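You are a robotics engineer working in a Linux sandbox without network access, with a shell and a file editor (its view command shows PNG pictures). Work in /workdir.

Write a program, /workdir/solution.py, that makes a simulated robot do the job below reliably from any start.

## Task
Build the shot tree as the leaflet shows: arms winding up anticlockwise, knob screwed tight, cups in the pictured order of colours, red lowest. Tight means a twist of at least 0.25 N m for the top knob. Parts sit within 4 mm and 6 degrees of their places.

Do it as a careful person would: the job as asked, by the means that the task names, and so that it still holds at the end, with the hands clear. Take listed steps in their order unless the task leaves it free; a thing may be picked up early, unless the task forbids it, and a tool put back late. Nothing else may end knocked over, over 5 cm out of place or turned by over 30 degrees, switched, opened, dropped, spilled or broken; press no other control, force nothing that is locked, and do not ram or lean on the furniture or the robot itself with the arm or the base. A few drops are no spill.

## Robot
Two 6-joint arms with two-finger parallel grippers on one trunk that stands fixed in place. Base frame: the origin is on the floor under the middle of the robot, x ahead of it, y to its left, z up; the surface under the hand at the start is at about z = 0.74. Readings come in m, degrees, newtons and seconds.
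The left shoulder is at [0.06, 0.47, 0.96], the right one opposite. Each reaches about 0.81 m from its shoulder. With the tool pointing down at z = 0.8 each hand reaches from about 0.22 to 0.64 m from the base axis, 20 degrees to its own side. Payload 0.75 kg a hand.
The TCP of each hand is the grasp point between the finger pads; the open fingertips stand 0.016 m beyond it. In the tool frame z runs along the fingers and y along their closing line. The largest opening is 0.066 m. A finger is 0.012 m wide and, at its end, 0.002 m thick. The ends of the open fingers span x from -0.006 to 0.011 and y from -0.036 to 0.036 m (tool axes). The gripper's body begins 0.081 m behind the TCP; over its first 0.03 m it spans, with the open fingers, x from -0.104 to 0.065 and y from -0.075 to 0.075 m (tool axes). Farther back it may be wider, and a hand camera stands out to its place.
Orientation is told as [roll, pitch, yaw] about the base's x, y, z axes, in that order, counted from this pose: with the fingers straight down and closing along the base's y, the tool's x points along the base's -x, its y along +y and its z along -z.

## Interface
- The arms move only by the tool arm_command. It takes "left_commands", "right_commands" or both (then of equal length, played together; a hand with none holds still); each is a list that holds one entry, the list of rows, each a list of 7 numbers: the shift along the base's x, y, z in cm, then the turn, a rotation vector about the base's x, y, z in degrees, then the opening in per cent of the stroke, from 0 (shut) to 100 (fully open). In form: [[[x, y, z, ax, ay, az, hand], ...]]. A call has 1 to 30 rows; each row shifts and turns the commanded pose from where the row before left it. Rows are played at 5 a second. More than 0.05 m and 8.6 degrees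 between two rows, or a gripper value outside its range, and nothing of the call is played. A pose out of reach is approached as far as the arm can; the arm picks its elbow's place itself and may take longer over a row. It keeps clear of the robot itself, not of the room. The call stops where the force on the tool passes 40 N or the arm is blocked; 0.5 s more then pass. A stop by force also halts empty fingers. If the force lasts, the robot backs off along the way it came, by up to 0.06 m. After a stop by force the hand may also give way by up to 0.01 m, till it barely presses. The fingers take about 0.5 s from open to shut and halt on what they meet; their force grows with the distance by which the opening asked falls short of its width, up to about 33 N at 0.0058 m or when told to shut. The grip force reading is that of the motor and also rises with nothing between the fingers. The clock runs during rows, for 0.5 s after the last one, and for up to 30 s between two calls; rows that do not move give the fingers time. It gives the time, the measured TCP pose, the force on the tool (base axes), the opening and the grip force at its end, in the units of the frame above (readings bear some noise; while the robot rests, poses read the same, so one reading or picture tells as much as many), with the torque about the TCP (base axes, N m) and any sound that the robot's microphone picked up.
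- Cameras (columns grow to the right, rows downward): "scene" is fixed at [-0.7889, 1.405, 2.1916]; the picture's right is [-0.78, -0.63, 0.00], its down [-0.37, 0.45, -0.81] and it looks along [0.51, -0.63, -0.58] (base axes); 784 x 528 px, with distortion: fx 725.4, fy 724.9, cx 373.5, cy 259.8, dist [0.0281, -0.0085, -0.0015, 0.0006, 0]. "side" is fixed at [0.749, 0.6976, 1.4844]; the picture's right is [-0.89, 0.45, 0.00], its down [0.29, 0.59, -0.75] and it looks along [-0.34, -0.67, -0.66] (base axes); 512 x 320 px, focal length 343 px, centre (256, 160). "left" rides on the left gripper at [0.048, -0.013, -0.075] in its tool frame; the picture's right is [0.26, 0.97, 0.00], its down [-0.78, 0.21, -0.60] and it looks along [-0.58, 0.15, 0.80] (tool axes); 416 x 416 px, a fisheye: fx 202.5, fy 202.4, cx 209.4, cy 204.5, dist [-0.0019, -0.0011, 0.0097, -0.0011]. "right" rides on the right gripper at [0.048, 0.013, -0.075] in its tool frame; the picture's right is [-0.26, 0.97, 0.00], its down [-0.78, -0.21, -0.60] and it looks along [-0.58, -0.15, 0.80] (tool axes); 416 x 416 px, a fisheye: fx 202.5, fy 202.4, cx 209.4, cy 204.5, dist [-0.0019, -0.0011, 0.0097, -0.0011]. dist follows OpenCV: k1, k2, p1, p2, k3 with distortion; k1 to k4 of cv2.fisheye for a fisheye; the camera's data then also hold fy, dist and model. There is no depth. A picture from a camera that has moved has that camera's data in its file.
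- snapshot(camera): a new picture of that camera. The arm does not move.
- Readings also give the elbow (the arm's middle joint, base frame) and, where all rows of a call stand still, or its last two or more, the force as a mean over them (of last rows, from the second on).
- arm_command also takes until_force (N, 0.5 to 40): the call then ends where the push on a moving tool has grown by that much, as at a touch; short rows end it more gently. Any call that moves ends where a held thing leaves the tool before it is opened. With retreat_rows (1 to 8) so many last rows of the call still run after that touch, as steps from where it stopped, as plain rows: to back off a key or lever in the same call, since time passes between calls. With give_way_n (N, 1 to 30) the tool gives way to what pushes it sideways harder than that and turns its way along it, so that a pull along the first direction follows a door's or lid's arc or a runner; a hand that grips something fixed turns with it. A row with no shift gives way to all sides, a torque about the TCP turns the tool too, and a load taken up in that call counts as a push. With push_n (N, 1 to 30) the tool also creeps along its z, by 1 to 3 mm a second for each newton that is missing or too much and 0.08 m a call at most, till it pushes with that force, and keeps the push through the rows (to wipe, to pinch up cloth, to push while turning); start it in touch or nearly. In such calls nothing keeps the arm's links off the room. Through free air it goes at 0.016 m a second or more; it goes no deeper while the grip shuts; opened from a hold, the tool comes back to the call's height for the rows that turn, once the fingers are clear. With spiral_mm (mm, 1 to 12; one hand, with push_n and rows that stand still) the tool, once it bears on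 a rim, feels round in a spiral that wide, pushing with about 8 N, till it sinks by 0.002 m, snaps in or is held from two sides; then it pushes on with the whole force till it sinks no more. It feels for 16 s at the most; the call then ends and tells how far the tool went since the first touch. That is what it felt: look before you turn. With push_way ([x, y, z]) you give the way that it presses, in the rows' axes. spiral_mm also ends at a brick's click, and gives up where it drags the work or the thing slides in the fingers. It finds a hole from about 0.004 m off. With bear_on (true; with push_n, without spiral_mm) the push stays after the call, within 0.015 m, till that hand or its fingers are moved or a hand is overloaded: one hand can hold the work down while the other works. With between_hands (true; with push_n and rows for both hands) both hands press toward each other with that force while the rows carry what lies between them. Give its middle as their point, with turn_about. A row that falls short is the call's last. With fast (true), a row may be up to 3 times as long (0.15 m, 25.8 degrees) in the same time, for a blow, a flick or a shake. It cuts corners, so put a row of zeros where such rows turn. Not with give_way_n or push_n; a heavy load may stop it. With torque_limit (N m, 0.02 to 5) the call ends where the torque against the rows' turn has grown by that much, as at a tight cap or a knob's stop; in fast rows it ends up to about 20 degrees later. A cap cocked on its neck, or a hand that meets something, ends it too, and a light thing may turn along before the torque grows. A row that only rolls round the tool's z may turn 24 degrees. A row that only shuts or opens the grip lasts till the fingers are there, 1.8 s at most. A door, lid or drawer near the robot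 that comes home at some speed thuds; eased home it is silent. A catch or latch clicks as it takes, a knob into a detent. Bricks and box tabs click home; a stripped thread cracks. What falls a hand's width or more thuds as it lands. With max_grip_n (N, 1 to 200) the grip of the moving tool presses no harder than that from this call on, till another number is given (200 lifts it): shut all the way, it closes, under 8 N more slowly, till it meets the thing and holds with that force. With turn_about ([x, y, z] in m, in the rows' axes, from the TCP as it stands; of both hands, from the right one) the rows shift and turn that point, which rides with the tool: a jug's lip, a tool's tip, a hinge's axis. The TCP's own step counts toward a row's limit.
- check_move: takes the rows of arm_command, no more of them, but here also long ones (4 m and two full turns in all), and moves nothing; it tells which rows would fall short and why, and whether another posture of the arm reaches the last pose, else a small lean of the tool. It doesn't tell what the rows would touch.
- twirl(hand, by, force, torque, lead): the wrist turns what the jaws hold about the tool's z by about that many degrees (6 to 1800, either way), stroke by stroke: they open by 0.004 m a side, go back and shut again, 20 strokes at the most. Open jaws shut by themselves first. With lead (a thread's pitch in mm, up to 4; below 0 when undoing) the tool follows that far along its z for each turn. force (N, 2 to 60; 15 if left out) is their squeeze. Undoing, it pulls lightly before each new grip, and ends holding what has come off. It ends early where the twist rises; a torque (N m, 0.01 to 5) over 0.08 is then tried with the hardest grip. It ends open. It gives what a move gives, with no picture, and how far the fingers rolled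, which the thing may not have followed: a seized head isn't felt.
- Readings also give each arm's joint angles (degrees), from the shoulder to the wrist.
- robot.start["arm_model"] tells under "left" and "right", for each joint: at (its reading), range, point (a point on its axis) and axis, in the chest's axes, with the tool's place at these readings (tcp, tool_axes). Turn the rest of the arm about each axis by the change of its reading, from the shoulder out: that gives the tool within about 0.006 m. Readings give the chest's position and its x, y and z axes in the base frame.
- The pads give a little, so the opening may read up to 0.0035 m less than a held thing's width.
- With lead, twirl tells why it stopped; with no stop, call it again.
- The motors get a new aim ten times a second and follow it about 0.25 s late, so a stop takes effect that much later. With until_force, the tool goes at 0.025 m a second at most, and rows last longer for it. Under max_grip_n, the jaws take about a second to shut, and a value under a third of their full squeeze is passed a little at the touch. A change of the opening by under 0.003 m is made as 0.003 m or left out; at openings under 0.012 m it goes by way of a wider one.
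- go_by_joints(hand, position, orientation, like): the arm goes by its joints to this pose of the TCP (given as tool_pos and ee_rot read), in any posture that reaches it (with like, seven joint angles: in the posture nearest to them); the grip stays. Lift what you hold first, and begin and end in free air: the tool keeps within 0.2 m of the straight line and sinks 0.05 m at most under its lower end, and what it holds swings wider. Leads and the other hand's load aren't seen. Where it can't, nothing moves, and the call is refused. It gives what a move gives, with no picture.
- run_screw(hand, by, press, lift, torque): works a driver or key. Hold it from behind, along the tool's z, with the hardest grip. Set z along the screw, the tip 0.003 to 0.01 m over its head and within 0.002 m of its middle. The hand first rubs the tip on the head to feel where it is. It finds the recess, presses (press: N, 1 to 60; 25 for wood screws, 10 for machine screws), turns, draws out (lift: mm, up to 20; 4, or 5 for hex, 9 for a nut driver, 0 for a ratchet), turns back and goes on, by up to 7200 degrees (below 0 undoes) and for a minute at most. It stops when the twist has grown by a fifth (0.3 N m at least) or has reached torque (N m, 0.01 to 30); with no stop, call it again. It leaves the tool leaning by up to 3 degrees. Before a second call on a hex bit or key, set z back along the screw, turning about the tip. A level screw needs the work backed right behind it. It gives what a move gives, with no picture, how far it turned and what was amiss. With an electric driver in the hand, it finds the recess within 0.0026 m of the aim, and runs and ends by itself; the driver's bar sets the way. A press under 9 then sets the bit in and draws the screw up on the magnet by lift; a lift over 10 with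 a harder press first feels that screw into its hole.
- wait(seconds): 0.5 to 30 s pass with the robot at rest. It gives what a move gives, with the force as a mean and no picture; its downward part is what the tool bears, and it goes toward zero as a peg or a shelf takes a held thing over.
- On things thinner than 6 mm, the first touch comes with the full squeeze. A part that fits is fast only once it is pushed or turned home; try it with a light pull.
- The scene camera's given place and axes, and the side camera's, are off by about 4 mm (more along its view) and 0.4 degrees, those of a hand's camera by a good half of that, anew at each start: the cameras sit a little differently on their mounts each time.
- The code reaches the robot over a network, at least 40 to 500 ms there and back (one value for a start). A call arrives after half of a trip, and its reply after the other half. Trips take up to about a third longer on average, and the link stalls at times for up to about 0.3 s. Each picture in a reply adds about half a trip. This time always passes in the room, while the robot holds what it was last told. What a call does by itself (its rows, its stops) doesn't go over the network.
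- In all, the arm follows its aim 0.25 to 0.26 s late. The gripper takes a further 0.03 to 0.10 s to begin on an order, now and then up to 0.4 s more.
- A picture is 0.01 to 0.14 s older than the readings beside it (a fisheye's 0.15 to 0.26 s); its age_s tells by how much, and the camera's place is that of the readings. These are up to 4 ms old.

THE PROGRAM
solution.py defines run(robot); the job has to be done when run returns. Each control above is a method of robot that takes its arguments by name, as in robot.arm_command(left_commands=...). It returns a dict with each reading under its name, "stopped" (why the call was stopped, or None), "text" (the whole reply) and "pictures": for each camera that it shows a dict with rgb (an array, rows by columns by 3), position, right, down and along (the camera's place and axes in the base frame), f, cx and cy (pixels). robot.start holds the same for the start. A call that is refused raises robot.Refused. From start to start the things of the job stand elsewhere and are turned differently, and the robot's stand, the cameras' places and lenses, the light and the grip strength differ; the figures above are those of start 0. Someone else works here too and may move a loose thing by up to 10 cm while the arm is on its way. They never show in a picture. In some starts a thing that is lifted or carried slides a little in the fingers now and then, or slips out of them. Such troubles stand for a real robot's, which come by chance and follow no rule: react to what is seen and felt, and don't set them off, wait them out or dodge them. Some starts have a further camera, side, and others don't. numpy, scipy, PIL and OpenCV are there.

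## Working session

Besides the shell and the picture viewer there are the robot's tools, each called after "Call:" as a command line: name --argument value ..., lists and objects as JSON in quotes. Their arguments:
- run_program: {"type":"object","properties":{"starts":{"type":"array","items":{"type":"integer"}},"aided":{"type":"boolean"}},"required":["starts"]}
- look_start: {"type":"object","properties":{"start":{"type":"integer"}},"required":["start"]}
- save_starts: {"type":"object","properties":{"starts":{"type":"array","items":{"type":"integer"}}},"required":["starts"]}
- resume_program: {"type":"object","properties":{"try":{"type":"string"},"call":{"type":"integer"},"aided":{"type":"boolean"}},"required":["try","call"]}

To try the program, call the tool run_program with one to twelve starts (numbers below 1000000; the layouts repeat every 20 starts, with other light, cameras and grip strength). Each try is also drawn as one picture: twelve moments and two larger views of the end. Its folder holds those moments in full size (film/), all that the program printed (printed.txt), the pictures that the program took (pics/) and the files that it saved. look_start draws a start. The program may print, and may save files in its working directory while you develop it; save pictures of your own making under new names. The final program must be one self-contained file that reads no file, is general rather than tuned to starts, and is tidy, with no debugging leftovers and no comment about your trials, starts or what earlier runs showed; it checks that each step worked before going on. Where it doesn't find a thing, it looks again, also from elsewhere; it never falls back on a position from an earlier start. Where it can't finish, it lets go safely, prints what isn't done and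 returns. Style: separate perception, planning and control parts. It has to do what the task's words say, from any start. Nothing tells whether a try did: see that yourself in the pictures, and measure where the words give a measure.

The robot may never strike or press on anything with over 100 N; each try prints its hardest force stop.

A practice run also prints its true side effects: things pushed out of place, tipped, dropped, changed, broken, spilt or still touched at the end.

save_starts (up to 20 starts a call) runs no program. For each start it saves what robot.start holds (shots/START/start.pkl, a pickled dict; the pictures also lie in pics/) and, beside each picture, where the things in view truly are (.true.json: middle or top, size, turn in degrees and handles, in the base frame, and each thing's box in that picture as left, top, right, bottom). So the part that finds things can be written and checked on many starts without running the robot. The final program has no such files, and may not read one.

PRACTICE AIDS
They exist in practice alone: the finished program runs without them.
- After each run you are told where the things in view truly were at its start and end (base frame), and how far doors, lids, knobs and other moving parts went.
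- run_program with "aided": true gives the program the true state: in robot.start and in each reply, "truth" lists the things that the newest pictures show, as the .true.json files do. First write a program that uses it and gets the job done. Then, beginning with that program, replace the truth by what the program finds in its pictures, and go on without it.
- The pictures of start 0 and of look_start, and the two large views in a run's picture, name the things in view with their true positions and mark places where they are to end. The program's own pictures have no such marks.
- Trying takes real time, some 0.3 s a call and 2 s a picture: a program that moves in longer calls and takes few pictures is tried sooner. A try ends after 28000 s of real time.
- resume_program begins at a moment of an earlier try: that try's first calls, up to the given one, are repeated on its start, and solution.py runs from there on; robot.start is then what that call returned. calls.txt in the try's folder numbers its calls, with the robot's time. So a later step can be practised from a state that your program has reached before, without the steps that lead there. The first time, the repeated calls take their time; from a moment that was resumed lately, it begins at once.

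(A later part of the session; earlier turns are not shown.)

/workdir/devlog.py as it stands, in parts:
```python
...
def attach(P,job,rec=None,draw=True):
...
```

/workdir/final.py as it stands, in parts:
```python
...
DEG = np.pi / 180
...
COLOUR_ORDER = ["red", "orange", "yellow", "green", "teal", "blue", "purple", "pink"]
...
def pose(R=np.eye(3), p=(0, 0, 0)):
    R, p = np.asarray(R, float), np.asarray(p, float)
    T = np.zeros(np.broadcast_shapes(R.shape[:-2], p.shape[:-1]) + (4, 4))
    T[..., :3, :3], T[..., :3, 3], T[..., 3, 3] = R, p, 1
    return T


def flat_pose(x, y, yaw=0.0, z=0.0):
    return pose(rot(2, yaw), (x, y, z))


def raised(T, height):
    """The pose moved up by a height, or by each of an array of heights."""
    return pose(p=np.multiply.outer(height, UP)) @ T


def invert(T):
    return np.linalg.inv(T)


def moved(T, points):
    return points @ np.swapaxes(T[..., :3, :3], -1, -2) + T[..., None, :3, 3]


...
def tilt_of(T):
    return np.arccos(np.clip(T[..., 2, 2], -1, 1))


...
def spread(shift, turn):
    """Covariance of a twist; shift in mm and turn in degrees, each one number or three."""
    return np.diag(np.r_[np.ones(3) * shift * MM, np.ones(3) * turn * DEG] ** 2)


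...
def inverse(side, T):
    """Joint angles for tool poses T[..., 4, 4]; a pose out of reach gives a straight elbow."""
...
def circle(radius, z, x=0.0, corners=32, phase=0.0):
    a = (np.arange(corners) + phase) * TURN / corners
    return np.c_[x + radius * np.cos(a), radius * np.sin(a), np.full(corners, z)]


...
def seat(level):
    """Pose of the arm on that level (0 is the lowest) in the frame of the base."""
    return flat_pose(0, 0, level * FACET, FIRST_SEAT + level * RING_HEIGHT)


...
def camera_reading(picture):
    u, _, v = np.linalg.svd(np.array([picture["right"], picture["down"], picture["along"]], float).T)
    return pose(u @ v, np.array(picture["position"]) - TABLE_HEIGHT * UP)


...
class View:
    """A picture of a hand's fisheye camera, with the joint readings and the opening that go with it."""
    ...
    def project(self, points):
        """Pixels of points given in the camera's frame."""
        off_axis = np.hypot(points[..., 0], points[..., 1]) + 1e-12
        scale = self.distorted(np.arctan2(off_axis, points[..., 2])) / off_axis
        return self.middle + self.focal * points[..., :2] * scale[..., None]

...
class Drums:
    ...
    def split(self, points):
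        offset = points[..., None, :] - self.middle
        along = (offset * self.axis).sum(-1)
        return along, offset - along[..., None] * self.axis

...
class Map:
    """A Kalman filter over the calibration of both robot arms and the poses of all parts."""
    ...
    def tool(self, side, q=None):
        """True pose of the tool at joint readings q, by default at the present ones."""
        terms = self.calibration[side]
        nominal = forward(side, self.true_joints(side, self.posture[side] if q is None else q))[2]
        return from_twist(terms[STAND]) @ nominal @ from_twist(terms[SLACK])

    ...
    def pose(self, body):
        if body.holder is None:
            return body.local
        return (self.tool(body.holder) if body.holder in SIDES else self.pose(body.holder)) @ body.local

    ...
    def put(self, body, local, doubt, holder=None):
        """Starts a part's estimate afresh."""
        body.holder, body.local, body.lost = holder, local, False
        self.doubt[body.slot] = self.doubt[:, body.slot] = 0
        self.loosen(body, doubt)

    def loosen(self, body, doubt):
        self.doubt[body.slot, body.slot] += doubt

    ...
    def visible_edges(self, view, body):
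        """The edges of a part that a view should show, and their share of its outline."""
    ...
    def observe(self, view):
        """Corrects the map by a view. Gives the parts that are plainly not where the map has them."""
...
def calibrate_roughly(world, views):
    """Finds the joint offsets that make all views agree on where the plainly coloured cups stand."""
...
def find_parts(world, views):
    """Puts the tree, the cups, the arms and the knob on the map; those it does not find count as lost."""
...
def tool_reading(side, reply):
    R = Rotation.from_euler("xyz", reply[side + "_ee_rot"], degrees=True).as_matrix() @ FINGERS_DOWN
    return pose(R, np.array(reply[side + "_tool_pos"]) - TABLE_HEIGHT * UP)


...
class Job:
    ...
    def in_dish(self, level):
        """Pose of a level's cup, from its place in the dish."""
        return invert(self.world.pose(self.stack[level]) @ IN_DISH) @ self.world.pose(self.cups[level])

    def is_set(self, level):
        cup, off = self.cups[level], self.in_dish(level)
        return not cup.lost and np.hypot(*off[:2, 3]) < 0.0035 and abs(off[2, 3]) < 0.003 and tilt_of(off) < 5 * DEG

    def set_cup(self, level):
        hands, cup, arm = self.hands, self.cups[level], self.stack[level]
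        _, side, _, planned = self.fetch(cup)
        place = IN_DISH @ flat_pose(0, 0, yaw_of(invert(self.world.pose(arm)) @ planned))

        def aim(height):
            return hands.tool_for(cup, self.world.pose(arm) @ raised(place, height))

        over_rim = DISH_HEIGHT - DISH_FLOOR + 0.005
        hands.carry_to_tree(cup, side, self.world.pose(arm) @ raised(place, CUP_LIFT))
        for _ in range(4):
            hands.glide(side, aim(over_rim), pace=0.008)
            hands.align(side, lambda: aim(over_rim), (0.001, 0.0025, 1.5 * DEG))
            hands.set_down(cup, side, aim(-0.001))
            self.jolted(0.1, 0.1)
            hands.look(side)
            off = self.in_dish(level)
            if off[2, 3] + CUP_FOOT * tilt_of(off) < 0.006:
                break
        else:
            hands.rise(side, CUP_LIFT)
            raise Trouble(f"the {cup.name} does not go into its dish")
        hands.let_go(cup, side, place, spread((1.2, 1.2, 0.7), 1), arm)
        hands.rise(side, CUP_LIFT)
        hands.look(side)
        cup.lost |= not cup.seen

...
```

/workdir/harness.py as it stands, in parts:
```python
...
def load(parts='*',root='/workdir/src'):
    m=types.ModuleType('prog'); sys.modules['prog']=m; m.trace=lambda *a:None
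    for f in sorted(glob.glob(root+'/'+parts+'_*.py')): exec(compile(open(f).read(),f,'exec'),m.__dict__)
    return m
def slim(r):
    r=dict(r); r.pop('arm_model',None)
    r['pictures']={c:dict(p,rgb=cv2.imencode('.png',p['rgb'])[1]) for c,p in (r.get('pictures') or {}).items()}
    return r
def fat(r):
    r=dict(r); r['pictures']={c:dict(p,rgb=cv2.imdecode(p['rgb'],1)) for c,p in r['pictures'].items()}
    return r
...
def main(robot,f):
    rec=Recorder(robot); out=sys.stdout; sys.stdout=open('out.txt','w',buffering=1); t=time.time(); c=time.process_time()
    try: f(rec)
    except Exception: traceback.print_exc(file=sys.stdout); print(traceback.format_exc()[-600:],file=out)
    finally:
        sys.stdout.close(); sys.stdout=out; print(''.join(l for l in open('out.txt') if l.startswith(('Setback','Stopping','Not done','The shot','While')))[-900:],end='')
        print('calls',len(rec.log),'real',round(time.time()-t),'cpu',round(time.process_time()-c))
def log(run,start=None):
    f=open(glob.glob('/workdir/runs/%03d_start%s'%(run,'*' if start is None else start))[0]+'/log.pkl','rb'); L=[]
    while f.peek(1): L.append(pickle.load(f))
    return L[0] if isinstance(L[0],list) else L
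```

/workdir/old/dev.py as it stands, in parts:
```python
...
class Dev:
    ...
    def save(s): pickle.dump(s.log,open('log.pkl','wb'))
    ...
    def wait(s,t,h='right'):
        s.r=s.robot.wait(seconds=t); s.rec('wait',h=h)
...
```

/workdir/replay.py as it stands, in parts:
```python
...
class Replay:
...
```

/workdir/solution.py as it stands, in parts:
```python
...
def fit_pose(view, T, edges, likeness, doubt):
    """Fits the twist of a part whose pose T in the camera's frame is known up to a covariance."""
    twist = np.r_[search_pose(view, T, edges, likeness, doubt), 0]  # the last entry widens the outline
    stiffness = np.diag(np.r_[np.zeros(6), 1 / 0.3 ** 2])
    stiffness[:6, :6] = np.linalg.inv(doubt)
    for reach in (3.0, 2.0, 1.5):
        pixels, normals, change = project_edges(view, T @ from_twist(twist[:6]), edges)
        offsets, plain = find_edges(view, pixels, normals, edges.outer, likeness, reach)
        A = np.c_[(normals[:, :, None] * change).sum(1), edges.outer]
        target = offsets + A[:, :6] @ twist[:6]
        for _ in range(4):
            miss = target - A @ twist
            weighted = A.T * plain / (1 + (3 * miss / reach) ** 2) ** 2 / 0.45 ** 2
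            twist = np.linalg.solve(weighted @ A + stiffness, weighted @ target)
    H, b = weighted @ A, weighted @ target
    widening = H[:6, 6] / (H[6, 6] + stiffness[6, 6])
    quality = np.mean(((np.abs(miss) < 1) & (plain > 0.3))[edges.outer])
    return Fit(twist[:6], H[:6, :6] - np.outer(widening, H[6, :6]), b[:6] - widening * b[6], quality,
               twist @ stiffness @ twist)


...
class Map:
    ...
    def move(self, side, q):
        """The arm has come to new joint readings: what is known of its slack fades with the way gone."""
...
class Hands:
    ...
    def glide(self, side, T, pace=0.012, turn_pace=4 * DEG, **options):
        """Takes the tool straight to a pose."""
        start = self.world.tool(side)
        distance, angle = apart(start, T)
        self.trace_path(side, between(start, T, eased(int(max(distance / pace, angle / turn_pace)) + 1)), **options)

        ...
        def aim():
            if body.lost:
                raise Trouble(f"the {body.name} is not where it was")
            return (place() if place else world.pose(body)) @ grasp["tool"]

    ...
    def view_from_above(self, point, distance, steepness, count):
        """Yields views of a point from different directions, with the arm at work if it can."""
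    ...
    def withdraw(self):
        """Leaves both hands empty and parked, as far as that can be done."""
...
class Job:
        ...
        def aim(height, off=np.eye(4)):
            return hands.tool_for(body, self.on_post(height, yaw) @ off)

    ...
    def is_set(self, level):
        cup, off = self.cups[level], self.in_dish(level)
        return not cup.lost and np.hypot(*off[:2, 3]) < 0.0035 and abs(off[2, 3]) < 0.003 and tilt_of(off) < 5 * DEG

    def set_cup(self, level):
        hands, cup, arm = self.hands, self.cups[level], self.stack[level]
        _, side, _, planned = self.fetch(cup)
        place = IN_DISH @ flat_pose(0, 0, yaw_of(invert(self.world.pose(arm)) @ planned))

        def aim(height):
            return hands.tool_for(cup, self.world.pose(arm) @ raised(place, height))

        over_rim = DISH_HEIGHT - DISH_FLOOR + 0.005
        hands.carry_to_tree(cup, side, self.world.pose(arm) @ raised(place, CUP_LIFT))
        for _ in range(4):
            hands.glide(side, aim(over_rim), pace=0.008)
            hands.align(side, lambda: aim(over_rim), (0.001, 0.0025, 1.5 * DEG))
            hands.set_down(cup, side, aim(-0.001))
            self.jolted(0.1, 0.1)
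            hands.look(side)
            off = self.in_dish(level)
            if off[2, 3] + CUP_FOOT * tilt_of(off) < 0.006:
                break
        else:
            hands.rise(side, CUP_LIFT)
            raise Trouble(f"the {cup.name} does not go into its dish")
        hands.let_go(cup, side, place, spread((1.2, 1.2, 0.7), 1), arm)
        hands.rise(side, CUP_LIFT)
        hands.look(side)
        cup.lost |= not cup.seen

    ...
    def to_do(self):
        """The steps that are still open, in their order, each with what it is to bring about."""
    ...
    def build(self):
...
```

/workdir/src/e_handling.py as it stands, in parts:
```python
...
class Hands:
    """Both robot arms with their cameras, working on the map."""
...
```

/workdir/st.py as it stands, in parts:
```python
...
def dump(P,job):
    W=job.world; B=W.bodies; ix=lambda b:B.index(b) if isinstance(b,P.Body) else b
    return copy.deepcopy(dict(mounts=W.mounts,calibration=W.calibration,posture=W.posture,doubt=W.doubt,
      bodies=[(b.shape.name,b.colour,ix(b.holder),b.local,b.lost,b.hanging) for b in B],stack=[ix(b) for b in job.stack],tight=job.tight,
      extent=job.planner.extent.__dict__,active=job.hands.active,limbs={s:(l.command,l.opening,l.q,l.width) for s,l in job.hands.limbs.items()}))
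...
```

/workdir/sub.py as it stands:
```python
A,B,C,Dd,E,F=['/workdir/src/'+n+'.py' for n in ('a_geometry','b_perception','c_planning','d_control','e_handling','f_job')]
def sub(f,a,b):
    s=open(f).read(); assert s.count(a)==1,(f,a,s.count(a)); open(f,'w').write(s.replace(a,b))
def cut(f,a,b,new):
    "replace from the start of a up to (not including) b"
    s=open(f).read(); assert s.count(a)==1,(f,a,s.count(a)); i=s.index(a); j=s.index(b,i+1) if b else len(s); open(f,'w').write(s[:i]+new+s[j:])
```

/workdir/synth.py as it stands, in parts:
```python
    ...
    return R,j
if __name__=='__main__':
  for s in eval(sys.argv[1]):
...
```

```bash
cd /workdir; cat > q1.py <<'EOF'
import glob,re,numpy as np
np.set_printoptions(precision=1,suppress=True,linewidth=200)
rows=[]
for f in sorted(glob.glob('runs/0[2-3][0-9]_*/out.txt')):
    last=None
    for l in open(f):
        m=re.match(r'c(\d+) cup (in\?|set) \[(.*)\] (\S+)',l)
        if not m: continue
        v=[float(x) for x in m[3].split()]+[float(m[4])]
        if m[2]=='in?': last=(int(m[1]),v)
        elif last: rows.append((f.split('/')[1],last[0],last[1],v)); last=None
A=np.array([r[2] for r in rows]); B=np.array([r[3] for r in rows]); print(len(rows))
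for n,X in (('in',A),('set',B)):
    print(n,'xy',np.percentile(np.hypot(X[:,0],X[:,1]),(50,90,97,99,100)),'z',np.percentile(X[:,2],(0,50,90,97,99,100)),'tilt',np.percentile(X[:,3],(50,90,97,99,100)))
for r in sorted(rows,key=lambda r:-r[2][3])[:14]: print(r[0],r[1],np.array(r[2]),np.array(r[3]))
print()
for r in sorted(rows,key=lambda r:-r[3][3])[:10]: print(r[0],r[1],np.array(r[2]),np.array(r[3]))
EOF
python3 q1.py; cat replay.py; ls runs | awk -F_ '{print $1}' | sort | uniq -c | tail -25 | tr '\n' ' '; df -h /workdir | tail -1
```

```text
343
in xy [0.9 1.8 2.2 2.5 3. ] z [-2.9  0.9  2.5  4.2  4.6  5. ] tilt [0.5 1.3 1.7 2.1 3. ]
set xy [0.7 1.3 1.6 1.8 5.6] z [-0.6  0.2  0.6  1.   1.4  3.8] tilt [0.7 1.2 1.4 1.9 2.1]
031_start406 796 [ 2.2 -0.1  2.6  3. ] [1.  0.2 0.1 0.4]
029_start206 540 [-1.5  1.   0.4  2.7] [-0.1 -0.6  0.2  0.6]
035_start808 758 [-0.5  0.4  0.8  2.2] [0.9 0.5 0.1 0.4]
030_start312 716 [-0.8  0.8  0.7  2.1] [-0.5  0.3 -0.1  0.8]
031_start406 704 [-1.6 -1.1  1.4  2.1] [-1.  -0.1  0.1  0.7]
032_start502 698 [ 0.4 -0.2  4.2  2.1] [ 0.1  0.8 -0.2  0.4]
035_start802 741 [-0.6  1.4  1.2  2. ] [-0.1  0.5  0.1  0.5]
035_start814 562 [ 0.4 -0.1  0.8  1.9] [ 0.3 -0.6  0.2  0.9]
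031_start404 601 [-0.8  0.7  0.3  1.8] [-0.6 -0.6 -0.1  0.7]
031_start417 807 [-1.  -1.1  0.8  1.8] [-0.9 -0.8  0.3  0.3]
031_start405 801 [ 0.5 -0.6  2.2  1.7] [0.6 0.4 0.3 0.3]
031_start417 627 [-0.8  0.1  1.7  1.7] [-0.2 -0.3  0.2  1. ]
031_start404 620 [ 0.3  1.7 -0.3  1.6] [-0.7 -0.1 -0.   0.7]
029_start206 578 [-1.2 -1.1  1.3  1.6] [-0.4 -0.5  0.9  0.7]

027_start111 630 [-2.5 -0.6  1.8  0.4] [ 0.  -0.7  1.4  2.1]
029_start206 622 [-0.7 -0.3  3.9  0.8] [-0.1  0.5  1.5  2.1]
029_start216 804 [-2.3 -0.8  1.8  0.6] [-0.3 -0.2  1.2  1.9]
027_start105 814 [-0.7 -1.3  4.   0.7] [-1.8  0.   1.2  1.9]
029_start204 557 [-1.3  0.2  1.5  0.5] [-0.6 -0.2  1.   1.9]
024_start0 712 [-0.3  1.   0.7  0.4] [0.5 0.1 0.1 1.8]
027_start109 662 [-1.6 -1.3  2.4  0.6] [-0.5 -0.2  1.7  1.5]
029_start208 825 [-0.1 -0.2  3.1  0.6] [-0.   0.5  1.4  1.4]
029_start213 634 [-0.8 -1.6  3.8  0.6] [-2.3  0.   1.2  1.4]
031_start408 692 [ 0.6 -0.1  1.5  0.8] [0.3 0.2 0.4 1.4]
import os; os.environ['OMP_NUM_THREADS']=os.environ['OPENBLAS_NUM_THREADS']='1'
import harness, numpy as np
class End(Exception): pass
class Replay:
    class Refused(Exception): pass
    def __init__(s,run,start,upto=10**9):
        s.L=harness.log(run,start); s.start=harness.fat(s.L[0][2]); s.log=[s.L[0]]; s.upto=upto
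    def __getattr__(s,name):
        def call(**k):
            i=len(s.log)
            if i>=len(s.L) or i>s.upto: raise End('end of log')
            if s.L[i][0]!=name: raise End('diverged at %d: %s vs %s'%(i,name,s.L[i][0]))
            s.log.append(s.L[i]); return harness.fat(s.L[i][2])
        return call
      1 016       1 017       1 018       1 019       4 020       2 021       1 022       4 023       2 024       1 025      10 026       8 027       2 028      12 029       9 030       9 031       8 032       3 033       6 034      10 035       6 036       1 037       4 038      10 039       1 040 /dev/vda        252G   13G   70G  15% /
```

```bash
cd /workdir; ls runs/039_start1109/pics/*.png | sed 's/.*\///; s/.png//' | tr '\n' ' ' | cut -c1-500; echo; ls runs/039_start1109/pics/*.png | sed 's/.*\///; s/.png//' | tail -90 | tr '\n' ' '; echo; sed -n '725,757p' runs/039_start1109/calls.txt | tr '\n' ';'; ls runs/039_start1109/pics | grep -v "left\|right" | head; grep -n -A32 "^c7[0-9][0-9] ===== purple" runs/035_start809/out.txt | cut -c1-170 | head -60
```

```text
000_left 000_right 000_scene 000_side 006_right 009_right 011_right 015_right 018_right 020_right 024_right 026_right 032_left 035_left 037_left 041_left 044_left 046_left 050_left 052_left 055_left 057_left 063_right 065_right 069_right 071_right 073_right 078_right 082_right 084_right 087_right 090_right 092_right 096_right 100_right 102_right 105_right 109_right 111_right 113_right 115_right 118_right 120_right 125_right 127_right 129_right 132_right 136_right 138_right 140_right 142_right 14

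501_right 507_right 512_right 517_right 535_right 537_right 554_right 556_right 574_right 596_right 616_right 638_right 643_right 645_right 648_right 651_right 653_right 655_right 658_right 661_right 665_left 667_left 670_left 673_left 675_left 677_left 680_left 684_right 686_right 689_right 693_right 695_right 697_right 699_right 702_right 705_left 707_left 709_left 712_left 714_left 716_left 718_left 720_left 722_left 724_left 727_left 730_right 733_right 735_right 738_right 740_right 742_right 744_right 746_right 749_right 753_left 755_left 758_left 761_left 763_left 767_left 773_right 775_right 777_right 780_right 782_right 784_right 786_right 789_right 792_right 794_right 796_right 799_right 801_right 803_right 805_right 807_right 809_right 811_right 814_right 819_left 821_left 824_left 827_left 829_left 831_left 833_left 836_left 838_left 840_left 
725 1567.4 s arm_command;726 1567.8 s snapshot;727 1570.5 s arm_command;728 1570.8 s snapshot;729 1572.5 s arm_command;730 1574.5 s arm_command;731 1574.8 s snapshot;732 1577.2 s arm_command;733 1583.9 s arm_command;734 1584.2 s snapshot;735 1586.8 s arm_command;736 1587.1 s snapshot;737 1588.8 s arm_command;738 1589.1 s snapshot;739 1591.4 s arm_command;740 1593.6 s arm_command;741 1594.0 s snapshot;742 1600.6 s arm_command;743 1601.0 s snapshot;744 1603.2 s arm_command;745 1603.5 s snapshot;746 1605.2 s arm_command;747 1605.6 s snapshot;748 1607.3 s arm_command;749 1607.6 s snapshot;750 1609.3 s arm_command;751 1609.7 s snapshot;752 1612.4 s arm_command;753 1612.7 s snapshot;754 1614.5 s arm_command;755 1616.3 s arm_command;756 1616.6 s snapshot;757 1619.0 s arm_command;000_scene.json
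000_scene.png
000_side.json
000_side.png
```

```bash
cd /workdir; cat > q2.py <<'EOF'
"offline look at the purple cup of 039_start1109"
import os; os.environ['OMP_NUM_THREADS']='1'
import harness,glob,json,cv2,pickle,numpy as np
P=harness.load(); D=P.DEG
d='runs/039_start1109/pics/'
s0=harness.log(35,809)[0][2]
mounts={s:P.invert(P.tool_reading(s,s0))@P.camera_reading(s0['pictures'][s]) for s in P.SIDES}
def view(n,opening=0.066):
    f=glob.glob(d+'%03d_*t.png'%n)[0]; side=f.split('_')[-1][:-4]
    p=json.load(open(f[:-3]+'json')); p['rgb']=cv2.imread(f)[:,:,::-1].copy()
    return P.View(side,p,mounts[side],P.inverse(side,P.camera_reading(p)@P.invert(mounts[side])),opening)
ids=sorted({int(os.path.basename(f)[:3]) for f in glob.glob(d+'*.png')})[1:]
def world():
    if os.path.exists('states/q2.pkl'): return pickle.load(open('states/q2.pkl','rb'))
    W=P.Map(mounts); V=[view(n) for n in ids[:16]]
    P.calibrate_roughly(W,V); P.find_parts(W,V)
    for v in V: W.observe(v)
    pickle.dump(W,open('states/q2.pkl','wb')); return W
def built(upto):
    W=world(); t=W.bodies[0]; W.put(t,P.flat_pose(*t.local[:2,3],90*D),P.spread((2,2,.1),(.05,.05,2)))
    arms=[b for b in W.bodies if b.shape is P.ARM]; cups=sorted((b for b in W.bodies if b.shape is P.CUP),key=lambda b:P.COLOUR_ORDER.index(b.colour))
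    for k,a in enumerate(arms): W.put(a,P.seat(k),P.CLAMPED+P.spread(0,(0,0,1.5)),t)
    W.put(W.bodies[-1],P.flat_pose(0,0,0,P.KNOB_HOME),P.spread(.3,.3),t)
    for k in range(upto): W.put(cups[k],P.IN_DISH,P.spread((1.2,1.2,.7),1),arms[k])
    for c in cups[upto:]: c.lost=True
    return W,arms,cups
def draw(W,v,bodies,z=3):
    im=cv2.resize(np.clip(v.tone[:,:,::-1]*230,0,255).astype(np.uint8),None,fx=z,fy=z,interpolation=cv2.INTER_CUBIC)
    for b in bodies:
        e,_=W.visible_edges(v,b)
        for p in v.project(P.moved(P.invert(v.camera)@W.pose(b),e.points)): cv2.circle(im,(int(round(p[0]*z+(z-1)/2)),int(round(p[1]*z+(z-1)/2))),1,(0,255,0),-1)
    return im
if __name__=='__main__':
    W,arms,cups=built(6); c=cups[6]; ims=[]
    for n,h,op in ((801,.035,.042),(803,.015,.042),(805,.015,.042),(807,.015,.042),(809,.015,.042),(811,0,.042),(814,0,.06),(838,0,.066)):
        v=view(n,op)
        W.put(c,P.raised(P.IN_DISH,h),P.spread(4,5),arms[6])
        for _ in range(2):
            W.observe(v); T=c.local; W.put(c,T,P.spread(4,5),arms[6])
        W.observe(v)
        off=P.invert(P.IN_DISH)@c.local
        print(n,'off',off[:3,3]*1000,'lean',off[:2,2]/D,'sd',np.sqrt(np.diag(W.doubt[c.slot,c.slot]))/np.r_[[1e-3]*3,[D]*3],c.seen, 'tool',(P.invert(W.pose(arms[6])@P.IN_DISH)@W.tool(v.side))[:3,3]*1000,(P.invert(W.pose(arms[6]))@W.tool(v.side))[:3,1])
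        if n in (809,811,814): ims.append(draw(W,v,[c,arms[6]],4)[200:1000,560:1160])
    cv2.imwrite('v/q2.png',np.hstack(ims))
EOF
time python3 q2.py
```

```text
801 off [ 0.45 -1.31 37.6 ] lean [ 0.19 -0.26] sd [0.46 0.41 0.55 0.39 0.52 4.98] True tool [-0.05 -0.76 89.01] [-0.7   0.71 -0.  ]
803 off [-2.13 -0.17 14.55] lean [ 0.3  -0.53] sd [0.42 0.35 0.49 0.41 0.51 4.98] True tool [-2.54  0.28 65.93] [-0.7   0.71 -0.01]
805 off [-0.04 -1.49 16.22] lean [ 0.74 -0.26] sd [0.44 0.34 0.47 0.39 0.54 4.98] True tool [-0.3  -0.86 67.56] [-0.7   0.71 -0.01]
807 off [-2.03 -0.08 15.84] lean [ 0.65 -0.47] sd [0.42 0.33 0.47 0.4  0.53 4.98] True tool [-2.37  0.42 67.2 ] [-0.7   0.71 -0.01]
809 off [-0.58  0.58 15.7 ] lean [ 0.59 -0.41] sd [0.42 0.33 0.46 0.39 0.52 4.98] True tool [-0.96  1.11 67.07] [-0.71  0.71 -0.01]
811 off [-0.1  -1.91  5.12] lean [-2.09  2.27] sd [0.52 0.45 0.47 0.56 0.8  4.98] True tool [-0.63  1.97 51.73] [-0.7   0.71 -0.01]
814 off [ 0.8  -1.93  3.66] lean [-6.28  2.26] sd [0.5  0.49 0.7  0.43 0.46 4.98] True tool [-1.56  1.34 87.1 ] [-0.7   0.71 -0.01]
838 off [-0.27  0.68  2.84] lean [-3.07 -0.42] sd [2.67 1.56 2.01 1.67 2.69 4.98] True tool [-180.45   91.54  135.4 ] [0.68 0.73 0.01]
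real	0m12.556s
user	0m10.941s
sys	0m0.818s
```

```bash
cd /workdir; ls old; grep -h "^calls" runs/035_*/printed.txt | head -3; cat > q3.py <<'EOF'
"replays a logged run with a wide prior for released cups"
import replay,harness,sys,glob,types,numpy as np,cv2,io,contextlib
cv2.setNumThreads(1)
run,start=int(sys.argv[1]),int(sys.argv[2])
m=types.ModuleType('prog'); sys.modules['prog']=m; m.trace=lambda *a:None
for f in sorted(glob.glob('/workdir/old/src_%03d/?_*.py'%run)):
    s=open(f).read()
    if f.endswith('job.py'):
        assert 'spread((1.2, 1.2, 0.7), 1), arm)' in s
        s=s.replace('spread((1.2, 1.2, 0.7), 1), arm)','spread((2, 2, 1.2), (3.5, 3.5, 1)), arm)').replace('tilt_of(off) < 5 * DEG','True').replace('< 0.0035 and abs(off[2, 3]) < 0.003','< 0.006 and abs(off[2, 3]) < 0.006')
    exec(compile(s,f,'exec'),m.__dict__)
P=m; R=replay.Replay(run,start); J=[]; D=P.DEG; out=sys.stdout
def trace(kind,*a):
    if kind=='job': J.append(a[0])
    if kind=='step' and a[0] in('cup in?','cup set'):
        print(run,start,len(R.log)-1,a[0].replace(' ','_'),*np.round(a[1],2),round(a[2],2),file=out)
P.trace=trace
try:
    with contextlib.redirect_stdout(io.StringIO()): P.run(R)
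except replay.End as e: print('#',run,start,e)
j=J[0]
if len(j.stack)==8:
  for k in range(8):
    o=j.in_dish(k); print(run,start,k,'final',*np.round(o[:3,3]*1000,2),round(P.tilt_of(o)/D,2))
EOF
mkdir -p q3; time (python3 q3.py 35 809 > q3/35_809.txt 2>&1 & python3 q3.py 29 206 > q3/29_206.txt 2>&1; wait); cat q3/35_809.txt | grep -v in?; tail -30 q3/29_206.txt
```

```text
an1.py
an2.py
an3.py
an4.py
dev.py
fg.py
geo.py
geomfit.py
postpos.py
src_029
src_030
src_031
src_032
src_033
src_034
src_035
src_036
src_038
src_039
t1.py
up.py
calls 965 real 2231 cpu 100
calls 664 real 1664 cpu 67
calls 808 real 1882 cpu 80
35 809 518 cup_set -0.44 1.56 -0.39 0.66
35 809 541 cup_set -0.26 -1.78 0.31 2.32
35 809 560 cup_set 0.02 -0.19 0.25 0.41
35 809 582 cup_set -0.27 -0.47 0.2 0.93
35 809 601 cup_set 0.2 0.18 0.46 1.0
# 35 809 diverged at 636: arm_command vs snapshot
35 809 0 final -0.32 1.9 0.12 1.11
35 809 1 final -0.77 -0.7 0.37 1.08
35 809 2 final -0.02 0.89 0.56 0.94
35 809 3 final -0.26 -0.82 0.54 1.44
35 809 4 final 0.12 0.36 0.58 0.8
35 809 5 final -0.09 1.17 0.13 0.49
35 809 6 final -224.27 -394.74 -163.77 0.11
35 809 7 final 122.26 405.23 -185.53 0.13
Traceback (most recent call last):
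  File "/workdir/q3.py", line 19, in <module>
    with contextlib.redirect_stdout(io.StringIO()): P.run(R)
                                                    ~~~~~^^^
  File "/workdir/old/src_029/f_job.py", line 389, in run
    job.build()
    ~~~~~~~~~^^
  File "/workdir/old/src_029/f_job.py", line 378, in build
    step()
    ~~~~^^
  File "/workdir/old/src_029/f_job.py", line 277, in screw_knob
    trace("step", "stroke", limb.stopped, limb.force, limb.twist(), limb.width)
                                          ^^^^^^^^^^
AttributeError: 'Limb' object has no attribute 'force'
real	0m58.734s
user	1m32.963s
sys	0m0.951s
```

```bash
cd /workdir; cat > q3.py <<'EOF'
"replays a logged run; saves the map before the looks at a cup that is set down or let go of, and before the last looks"
import replay,harness,sys,glob,types,numpy as np,cv2,io,contextlib,copy,pickle
cv2.setNumThreads(1)
run,start=int(sys.argv[1]),int(sys.argv[2])
P=harness.load(root='/workdir/old/src_%03d'%run); R=replay.Replay(run,start); J=[]; D=P.DEG; out=sys.stdout; S=[]; last=[]
def trace(kind,*a):
    if kind=='job': J.append(a[0])
    if kind=='force': a[0].force=a[1]
    if kind=='step' and a[0] in('cup in?','cup set'): S.append((a[0],*last[-1],a[1],a[2],cur[0]))
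    if kind=='step' and a[0]=='final': S.append(('final',*last[-2],last[-1][0]))
P.trace=trace; cur=[None]
look=P.Hands.look; sc=P.Job.set_cup
def look2(s,side):
    j=J[0]; B=s.world.bodies
    if j.tight: last.append((len(R.log),side,pickle.dumps(s.world),[B.index(b) for b in j.cups],[B.index(b) for b in j.stack])); del last[:-2]
    return look(s,side)
def sc2(s,level): cur[0]=level; return sc(s,level)
P.Hands.look=look2; P.Job.set_cup=sc2
try:
    with contextlib.redirect_stdout(io.StringIO()): P.run(R)
except replay.End as e: print('#',run,start,e)
pickle.dump(S,open('q3/%d_%d.pkl'%(run,start),'wb')); print(run,start,len(S))
EOF
rm q3/*; ls -d runs/029_* runs/030_* runs/031_* runs/032_* runs/035_* | sed 's/runs\/0//; s/_start/ /' > q3.list; wc -l q3.list; nohup sh -c 'cat q3.list | xargs -P2 -L1 python3 q3.py' > q3.log 2>&1 &
sleep 240; cat q3.log
```

```text
48 q3.list
# 29 200 end of log
29 200 0
29 204 17
29 202 17
29 206 17
29 207 17
# 29 210 end of log
29 210 0
# 29 212 end of log
29 212 0
29 208 25
29 213 17
```

```bash
cd /workdir; cat > q4.py <<'EOF'
"tilt of released cups, fitted with a wide prior"
import os; os.environ['OMP_NUM_THREADS']=os.environ['OPENBLAS_NUM_THREADS']='1'
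import harness,glob,pickle,sys,numpy as np,cv2
P=harness.load(); D=P.DEG
def view(L,n,side,W):
    r=harness.fat(L[n][2]); k=n-1
    while side+'_tool_pos' not in L[k][2] or L[k][0]=='snapshot': k-=1
    p=L[k][2]
    return P.View(side,r['pictures'][side],W.mounts[side],P.inverse(side,P.tool_reading(side,p)),p[side+'_grip_width'])
def off(W,c,a): return P.invert(W.pose(a)@P.IN_DISH)@W.pose(c)
if __name__=='__main__':
  rows=[]
  for f in sorted(glob.glob('q3/*.pkl')):
    run,start=map(int,f[3:-4].split('_')); S=pickle.load(open(f,'rb'))
    if not S: continue
    L=harness.log(run,start); prev=None; mine={}
    for s in S:
        kind,n,side,W,cups,stack=s[:6]; W=pickle.loads(W); B=W.bodies
        if kind=='cup in?': prev=s
        elif kind=='cup set':
            lv=s[8]; c,a=B[cups[lv]],B[stack[lv]]
            W.put(c,c.local,P.spread((1.8,1.8,1.2),(3.5,3.5,1)),a); W.observe(view(L,n,side,W)); o=off(W,c,a)
            sd=np.sqrt(np.linalg.eigvalsh(W.doubt[c.slot,c.slot][3:5,3:5]).max())/D
            mine[lv]=len(rows); rows.append([run,start,n,lv,*prev[6],prev[7],*o[:3,3]*1000,P.tilt_of(o)/D,sd,c.seen,np.nan,np.nan])
        else:
            for c in cups: W.loosen(B[c],P.spread((1.8,1.8,1.2),(3.5,3.5,1)))
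            for k in (n,s[6]): W.observe(view(L,k,list(L[k][2]['pictures'])[0],W))
            for lv in mine: c=B[cups[lv]]; rows[mine[lv]][-2:]=P.tilt_of(off(W,c,B[stack[lv]]))/D,np.sqrt(np.linalg.eigvalsh(W.doubt[c.slot,c.slot][3:5,3:5]).max())/D
  R=np.array(rows,float); np.save('q3/rows.npy',R); np.set_printoptions(precision=1,suppress=True,linewidth=200)
  print(len(R),'tilt',np.percentile(R[:,11],(50,75,90,95,98,100)),'sd',np.percentile(R[:,12],(50,90,100)),'unseen',(R[:,13]==0).sum())
  print(R[np.argsort(-R[:,11])[:25]])
EOF
sleep 560; cat q3.log | wc -l
```

```text
29
```

```bash
cd /workdir; sleep 570; cat q3.log | grep -c -v "#"
```

```text
46
```

```bash
cd /workdir; sleep 45; grep "#" q3.log | tr '\n' ';'; time python3 q4.py
```

```text
# 29 200 end of log;# 29 210 end of log;# 29 212 end of log;# 32 500 diverged at 49: snapshot vs arm_command;# 32 501 diverged at 222: snapshot vs arm_command;# 32 502 diverged at 168: snapshot vs arm_command;# 32 508 diverged at 165: snapshot vs arm_command;# 32 510 diverged at 67: snapshot vs arm_command;# 32 512 diverged at 227: snapshot vs arm_command;# 32 514 diverged at 123: arm_command vs snapshot;# 32 516 diverged at 82: snapshot vs arm_command;Traceback (most recent call last):
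  File "/workdir/q4.py", line 22, in <module>
    W.put(c,c.local,P.spread((1.8,1.8,1.2),(3.5,3.5,1)),a); W.observe(view(L,n,side,W)); o=off(W,c,a)
                                                            ~~~~~~~~~^^^^^^^^^^^^^^^^^^
  File "/workdir/src/b_perception.py", line 454, in observe
    if body.astray() or body.hanging or np.linalg.norm(self.pose(body)[:3, 3] - eye) > 0.65:
                        ^^^^^^^^^^^^
AttributeError: 'Body' object has no attribute 'hanging'

real	0m0.854s
user	0m0.676s
sys	0m0.149s
```

```bash
cd /workdir; sed -i 's/^P=harness.load(); D=P.DEG$/P=harness.load(); D=P.DEG; P.Body.hanging=0.0/' q4.py; time python3 q4.py
```

```text
290 tilt [1.  1.5 1.8 2.2 2.5 4.1] sd [0.6 0.7 3.5] unseen 2
[[ 31.  405.  781.    6.   -0.1  -0.5   5.    1.3  -0.3  -0.7  -0.7   4.1   1.3   1.    nan   nan]
 [ 29.  206.  625.    7.   -0.7  -0.3   3.9   0.8   0.9  -0.6   2.4   3.6   0.6   1.    3.5   0.5]
 [ 31.  406.  773.    6.   -0.3  -0.8   1.4   1.3  -0.6   0.5   0.6   2.8   0.7   1.    1.1   0.8]
 [ 29.  204.  560.    5.   -1.3   0.2   1.5   0.5   0.   -0.5   1.4   2.6   0.6   1.    1.7   1.5]
 [ 35.  800.  958.    7.    0.3  -1.1   0.7   0.1   0.4   1.6   0.3   2.6   0.7   1.    2.2   1.3]
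 [ 29.  208.  828.    7.   -0.1  -0.2   3.1   0.6   0.5  -0.3   1.8   2.5   0.6   1.    2.7   0.5]
 [ 31.  417.  652.    1.    0.1   2.    1.2   1.5   0.1  -0.6   0.3   2.5   0.7   1.    0.1   1. ]
 [ 30.  305.  734.    5.    0.3   0.7   1.3   0.3  -0.4   1.3   0.1   2.4   0.7   1.    0.7   1.4]
 [ 29.  216.  807.    7.   -2.3  -0.8   1.8   0.6   0.3   0.1   1.7   2.4   0.6   1.    1.8   1.5]
 [ 31.  408.  695.    6.    0.6  -0.2   1.5   0.8   0.    0.7   0.7   2.4   0.6   1.    2.4   1.1]
 [ 29.  218.  669.    7.   -0.9  -0.7   2.    0.6   1.3   1.2   1.3   2.3   0.6   1.    1.8   1.3]
 [ 35.  809.  541.    1.   -1.5  -0.1   0.4   1.2  -0.3  -1.6   0.3   2.3   0.7   1.    1.3   1. ]
 [ 29.  214.  644.    1.   -0.6   1.4   0.1   0.4   0.7  -0.3   0.2   2.3   0.7   1.    0.5   1.2]
 [ 30.  310.  582.    1.   -0.1   1.2   0.8   1.5   0.5  -0.9   0.4   2.3   0.7   1.    1.7   1. ]
 [ 35.  808.  788.    6.    1.3  -1.2   0.9   0.2   0.7   0.7   0.5   2.2   0.6   1.    1.    1.2]
 [ 29.  214.  799.    7.   -0.6  -0.4   3.1   0.3  -1.    1.    1.5   2.1   0.8   1.    2.    0.9]
 [ 30.  301.  672.    6.    0.6  -0.2   0.8   0.3   0.2   0.6   0.3   2.1   0.6   1.    2.6   0.7]
 [ 29.  214.  622.    0.    1.7  -0.4   0.4   0.1   1.1   0.3   0.    2.1   0.6   1.    2.9   1.1]
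 [ 30.  300.  991.    1.    0.3  -0.7   0.7   0.9   0.5  -1.3   0.1   2.1   0.7   1.    1.1   1.3]
 [ 35.  817.  643.    1.   -1.3   1.2   1.    0.6   0.8  -0.7   0.4   2.    0.7   1.    0.5   0.9]
 [ 30.  315.  694.    6.    2.   -1.    0.9   0.8   0.4   0.9   0.6   2.    0.6   1.    2.    0.7]
 [ 31.  419.  623.    1.   -0.6  -0.2   1.1   0.4   0.2  -0.9   0.3   2.    0.6   1.    2.    0.9]
 [ 35.  800.  810.    1.    0.6  -0.7   0.8   0.5   0.9  -1.1   0.1   1.9   0.6   1.    0.9   1.3]
 [ 29.  214.  688.    3.   -0.4  -0.5   0.9   0.3  -0.2  -1.2   0.3   1.9   0.7   1.    1.1   3.5]
 [ 35.  814.  585.    1.    0.2   0.2   0.8   1.    0.3  -0.4   0.2   1.9   0.6   1.    1.3   1.1]]
real	1m11.916s
user	1m8.737s
sys	0m1.735s
```

```bash
cd /workdir; python3 - <<'EOF'
import numpy as np
np.set_printoptions(precision=1,suppress=True,linewidth=200)
R=np.load('q3/rows.npy'); print(R[R[:,13]==0]); print(R[R[:,12]>0.9])
g=R[:,6]+17*np.radians(R[:,7]); N=R[R[:,0]>=30]; g=g[R[:,0]>=30]
print('gap',np.percentile(g,(50,75,90,95,99)),(g>3).mean()); print(N[g>3])
print('xy',np.percentile(np.hypot(N[:,8],N[:,9]),(50,90,99,100)),'z',np.percentile(N[:,10],(0,1,50,99,100)))
EOF
grep -n -B14 -A3 "^c778 cup in" runs/031_start405/out.txt | cut -c1-190
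```

```text
[[ 29.  202.  765.    7.   -0.8  -1.8   0.5   0.6   0.    0.    0.    0.    3.5   0.    nan   nan]
 [ 35.  802.  774.    6.    0.9   0.8   4.6   0.5   0.   -0.    0.    0.    3.5   0.    1.7   1.5]]
[[ 29.  202.  765.    7.   -0.8  -1.8   0.5   0.6   0.    0.    0.    0.    3.5   0.    nan   nan]
 [ 29.  207.  648.    7.   -1.5   0.    2.3   0.5  -1.5  -1.1   1.    0.7   1.    1.    2.4   1.8]
 [ 31.  405.  781.    6.   -0.1  -0.5   5.    1.3  -0.3  -0.7  -0.7   4.1   1.3   1.    nan   nan]
 [ 35.  802.  774.    6.    0.9   0.8   4.6   0.5   0.   -0.    0.    0.    3.5   0.    1.7   1.5]]
gap [1.1 1.6 2.6 4.4 4.9] 0.0779816513761468
[[  30.   300.  1099.     5.     0.2    1.9    4.6    1.    -0.2   -0.9    0.7    0.3    0.6    1.     0.2    1.3]
 [  30.   300.  1118.     6.     0.7    1.1    4.1    0.8    0.5    0.3    0.1    0.4    0.6    1.     0.3    1.4]
 [  30.   305.   716.     4.     0.8   -0.8    2.9    1.1    0.7   -1.     0.5    1.1    0.6    1.     0.5    1.6]
 [  30.   309.  1080.     0.     1.6    0.3    4.6    0.3    1.5    0.    -0.1    0.7    0.6    1.     0.6    1.4]
 [  30.   310.   560.     0.     1.4   -0.5    4.5    0.1    0.9    0.1   -0.     0.9    0.6    1.     1.2    1.4]
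 [  30.   311.   785.     6.     0.4   -0.1    4.3    0.4    0.8   -0.3    0.4    0.1    0.6    1.     0.3    2.2]
 [  30.   311.   822.     7.    -0.3    0.     4.6    1.    -0.7   -0.3    0.4    0.4    0.7    1.     0.3    0.9]
 [  30.   315.   636.     3.    -0.4    0.3    3.2    0.4   -0.7   -1.2    0.6    1.4    0.6    1.     1.1    2.4]
 [  31.   403.   730.     6.    -0.2   -0.     3.1    0.4    0.4    0.3   -0.     0.2    0.6    1.     0.8    1.5]
 [  31.   405.   669.     2.    -0.8    1.     4.3    1.4   -0.1   -0.7    0.5    0.9    0.6    1.     0.5    2.4]
 [  31.   405.   781.     6.    -0.1   -0.5    5.     1.3   -0.3   -0.7   -0.7    4.1    1.3    1.     nan    nan]
 [  31.   406.   799.     7.     2.2   -0.1    2.6    3.     1.1    0.1    0.1    0.5    0.6    1.     1.     0.5]
 [  31.   413.   745.     6.     1.     1.1    4.2    1.     0.8    1.1    0.     0.4    0.6    1.     1.5    1.5]
 [  31.   417.   766.     5.    -0.6    2.1    4.8    1.5   -0.3   -0.     0.6    0.5    0.6    1.     0.1    1.5]
 [  35.   802.   774.     6.     0.9    0.8    4.6    0.5    0.    -0.     0.     0.     3.5    0.     1.7    1.5]
 [  35.   817.   777.     7.    -0.3    0.8    3.6    0.4   -0.8   -1.5    0.3    0.7    0.7    1.     1.9    0.9]
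 [  35.   819.   608.     0.     1.2   -0.     4.8    0.3    0.4   -0.1   -0.2    1.3    0.6    1.     0.6    1.4]]
xy [0.8 1.5 2.1 2.1] z [-0.9 -0.5  0.3  0.8  1. ]
953-   path c769 r at [472.36  35.07 229.78] err [-0.93  0.16  6.18] [ 0.39 -0.22 -0.15] F [-5.8 -7.  -1.5] T [ 0.05 -0.09 -0.03] w 40.7
954-   look c770 arm:0.47/0.95/17 arm:0.38/0.98/15 pur*:0.60/0.90/2 n 8
955-   align [1.3  4.03 1.39]
956-   path c771 r at [473.72  35.53 218.53] err [ 0.26  0.34 -5.22] [-0.41  0.36 -0.04] F [5.  5.6 0.9] T [-0.08  0.07  0.  ] w 40.7
957-   look c772 arm:0.29/0.40/0 blu:0.40/0.74/15 arm:0.39/0.31/2 arm:0.47/0.42/7 arm:0.37/0.33/8 pur*:0.60/0.94/1 kno:0.18/0.29/1 n 8
958-   align [1.11 5.11 0.16]
959-   path c773 r at [474.13  34.93 230.59] err [ 0.69 -0.33  6.7 ] [ 0.46 -0.34 -0.11] F [3.2 2.8 1.2] T [-0.14  0.02  0.04] w 40.7
960-   look c774 pur*:0.61/0.97/1 n 8
961-   align [1.41 7.53 0.87]
962-   path c775 r at [473.27  35.   229.13] err [-0.34 -0.35  5.2 ] [ 0.1  -0.29  0.38] F [-5.  -6.1 -1.9] T [0.11 0.01 0.03] w 40.7
963-   look c776 arm:0.29/0.39/1 arm:0.40/0.29/3 arm:0.47/0.16/3 arm:0.37/0.37/3 pur*:0.61/0.97/1 kno:0.24/0.42/2 n 8
964-   align [0.54 4.85 0.56]
965-   path c777 r at [474.5   36.24 211.87] err [0.95 0.96 3.91] [ 0.38 -0.29 -0.03] F [-2.4 -2.3  1.7] T [ 0.07 -0.06 -0.01] w 40.3
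966-   look c778 arm:0.48/0.89/22 pur*:0.38/0.98/2 n 7
967:c778 cup in? [-0.05 -0.48  5.02] 1.3123
968-   path c780 r at [472.46  33.12 247.45] err [-2.13 -2.93  8.14] [ 0.52 -0.63 -0.4 ] F [-1.2 -3.2 -0.3] T [ 0.02 -0.01 -0.01] w 57.0
969-   look c781 arm:0.29/0.41/1 arm:0.40/0.48/10 arm:0.44/0.08/0 arm:0.38/0.24/4 kno:0.34/0.11/0 n 8
970-c781 cup set [ 4.   -3.88  3.76] 0.7343
```

```bash
cd /workdir; for x in 035_start819:605 035_start802:771 031_start417:763 030_start311:782 030_start310:557; do r=${x%:*}; c=${x#*:}; echo "== $x"; grep -B6 "^c$c cup in" runs/$r/out.txt | grep -v look | cut -c1-170; done
```

```text
== 035_start819:605
c601 cup in? [ 3.32 -2.73 10.04] 1.7528
   path c602 r at [463.71  87.38  98.38] err [ 0.57 -0.51 -2.46] [-0.38  0.07  0.08] F [ 1.9  5.  -1.5] T [-0.01 -0.01  0.02] w 42.2
   align [0.4  2.21 0.97]
   path c604 r at [464.12  89.11  91.34] err [0.89 1.67 6.91] [ 0.3  -0.11  0.11] F [-2.2 -6.5  0. ] T [ 0.05 -0.03  0.09] w 42.2
c605 cup in? [ 1.22 -0.02  4.8 ] 0.2958
== 035_start802:771
c767 cup in? [-0.16  2.69  9.88] 4.6698
   path c768 r at [574.44  -9.24 226.34] err [ 0.38 -0.3   0.81] [-0.07  0.09 -0.01] F [ 1.7  1.5 -0.3] T [-0.06  0.08  0.  ] w 41.8
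   align [0.53 0.38 0.74]
   path c770 r at [574.95  -7.71 215.38] err [0.9  0.99 5.72] [ 0.52 -0.51  0.24] F [2.1 2.3 3. ] T [ 0.06 -0.05 -0.04] w 41.8
c771 cup in? [0.85 0.75 4.64] 0.5343
== 031_start417:763
   align [0.8  4.4  0.32]
   path c760 r at [540.33 -82.54 208.1 ] err [ 0.42  0.62 -0.81] [-0.21  0.1  -0.04] F [-2.8 -3.4 -1.5] T [ 0.02 -0.01  0.05] w 41.4
   align [0.89 0.34 0.22]
   path c762 r at [541.49 -81.89 198.1 ] err [1.62 1.27 5.23] [ 0.56 -0.75  0.04] F [2.3 1.7 5.6] T [-0.1  -0.03  0.  ] w 41.4
c763 cup in? [-0.64  2.14  4.83] 1.4901
== 030_start311:782
   align [1.52 1.19 0.2 ]
   path c779 r at [599.77 -68.88 226.8 ] err [-0.15  1.09 -1.29] [-0.01 -0.08 -0.  ] F [5.2 2.6 0. ] T [0.03 0.06 0.06] w 42.2
   align [0.78 1.42 0.09]
   path c781 r at [600.42 -69.52 217.32] err [0.41 0.35 5.23] [ 0.11 -0.36 -0.09] F [-5.  -3.1 -1.9] T [ 0.02 -0.11 -0.06] w 42.2
c782 cup in? [ 0.38 -0.05  4.28] 0.4071
== 030_start310:557
   path c554 r at [461.99  89.11 100.36] err [-0.74  0.37 -1.01] [ 0.21 -0.06  0.22] F [2.5 5.1 0.2] T [ 0.01  0.02 -0.02] w 42.1
   align [0.78 0.85 0.39]
   path c556 r at [464.23  90.55  90.93] err [1.33 1.71 5.67] [ 0.53 -0.4   0.01] F [-1.3 -2.8  1.7] T [ 0.11 -0.06  0.08] w 42.1
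c557 cup in? [ 1.44 -0.49  4.5 ] 0.119
```

```bash
cd /workdir; cat > ed8.py <<'EOF'
from sub import *
sub(F,"and tilt_of(off) < 5 * DEG","and tilt_of(off) < 4 * DEG")
sub(F,'''        for _ in range(4):
            hands.glide(side, aim(over_rim), pace=0.008)
''','''        for most_fall in (0.003, 0.003, 0.003, 0.006, 0.006):  # a cup that falls in may stay leaning on the rim
            hands.glide(side, aim(over_rim), pace=0.008)
''')
sub(F,"CUP_FOOT * tilt_of(off) < 0.006:","CUP_FOOT * tilt_of(off) < most_fall:")
sub(F,"spread((1.2, 1.2, 0.7), 1), arm)","spread((1.8, 1.8, 1.2), (3.5, 3.5, 1)), arm)")
EOF
PYTHONPATH=. python3 ed8.py
cat > dev_wedge.py <<'EOF'
"from the end of 039_start1109: does the program see the leaning cup and set it again?"
import os; os.environ['OMP_NUM_THREADS']=os.environ['OPENBLAS_NUM_THREADS']='1'
import sys; sys.path.insert(0,'/workdir')
import harness, devlog, cv2, numpy as np
here=os.getcwd(); os.chdir('/workdir'); import q2; W,arms,cups=q2.built(8); os.chdir(here)
P=q2.P
def job(robot):
    pics={s:robot.snapshot(camera=s)['pictures'][s] for s in P.SIDES}
    robot.start=dict(robot.wait(seconds=0.5),pictures=pics)
    j=P.Job(robot); h=j.hands; j.world=h.world=j.planner.world=W
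    j.tree,j.knob,j.arms,j.cups,j.stack,j.tight=W.bodies[0],W.bodies[-1],arms,cups,list(arms),True
    for s,l in h.limbs.items(): W.move(s,l.q)
    devlog.attach(P,j,robot); j.survey=lambda:None
    def truth():
        for t in robot.snapshot(camera='scene').get('truth',[]):
            if 'cup' in t['name']: print('TRUE',t['name'],t['centre'],t['tilt'])
    W.put(cups[6],P.IN_DISH,P.spread((1.8,1.8,1.2),(3.5,3.5,1)),arms[6])
    for v in h.view_from_above(W.pose(cups[6])[:3,3]+0.03*P.UP,0.16,55*P.DEG,1): pass
    o=j.in_dish(6); print('before',o[:3,3]*1000,P.tilt_of(o)/P.DEG,j.is_set(6))
    j.build(); h.withdraw(); truth(); print('The shot' ,[n for n,_ in j.to_do()])
def run(robot): harness.main(robot,job)
EOF
cp dev_wedge.py solution.py
```

```text
(no output)
```

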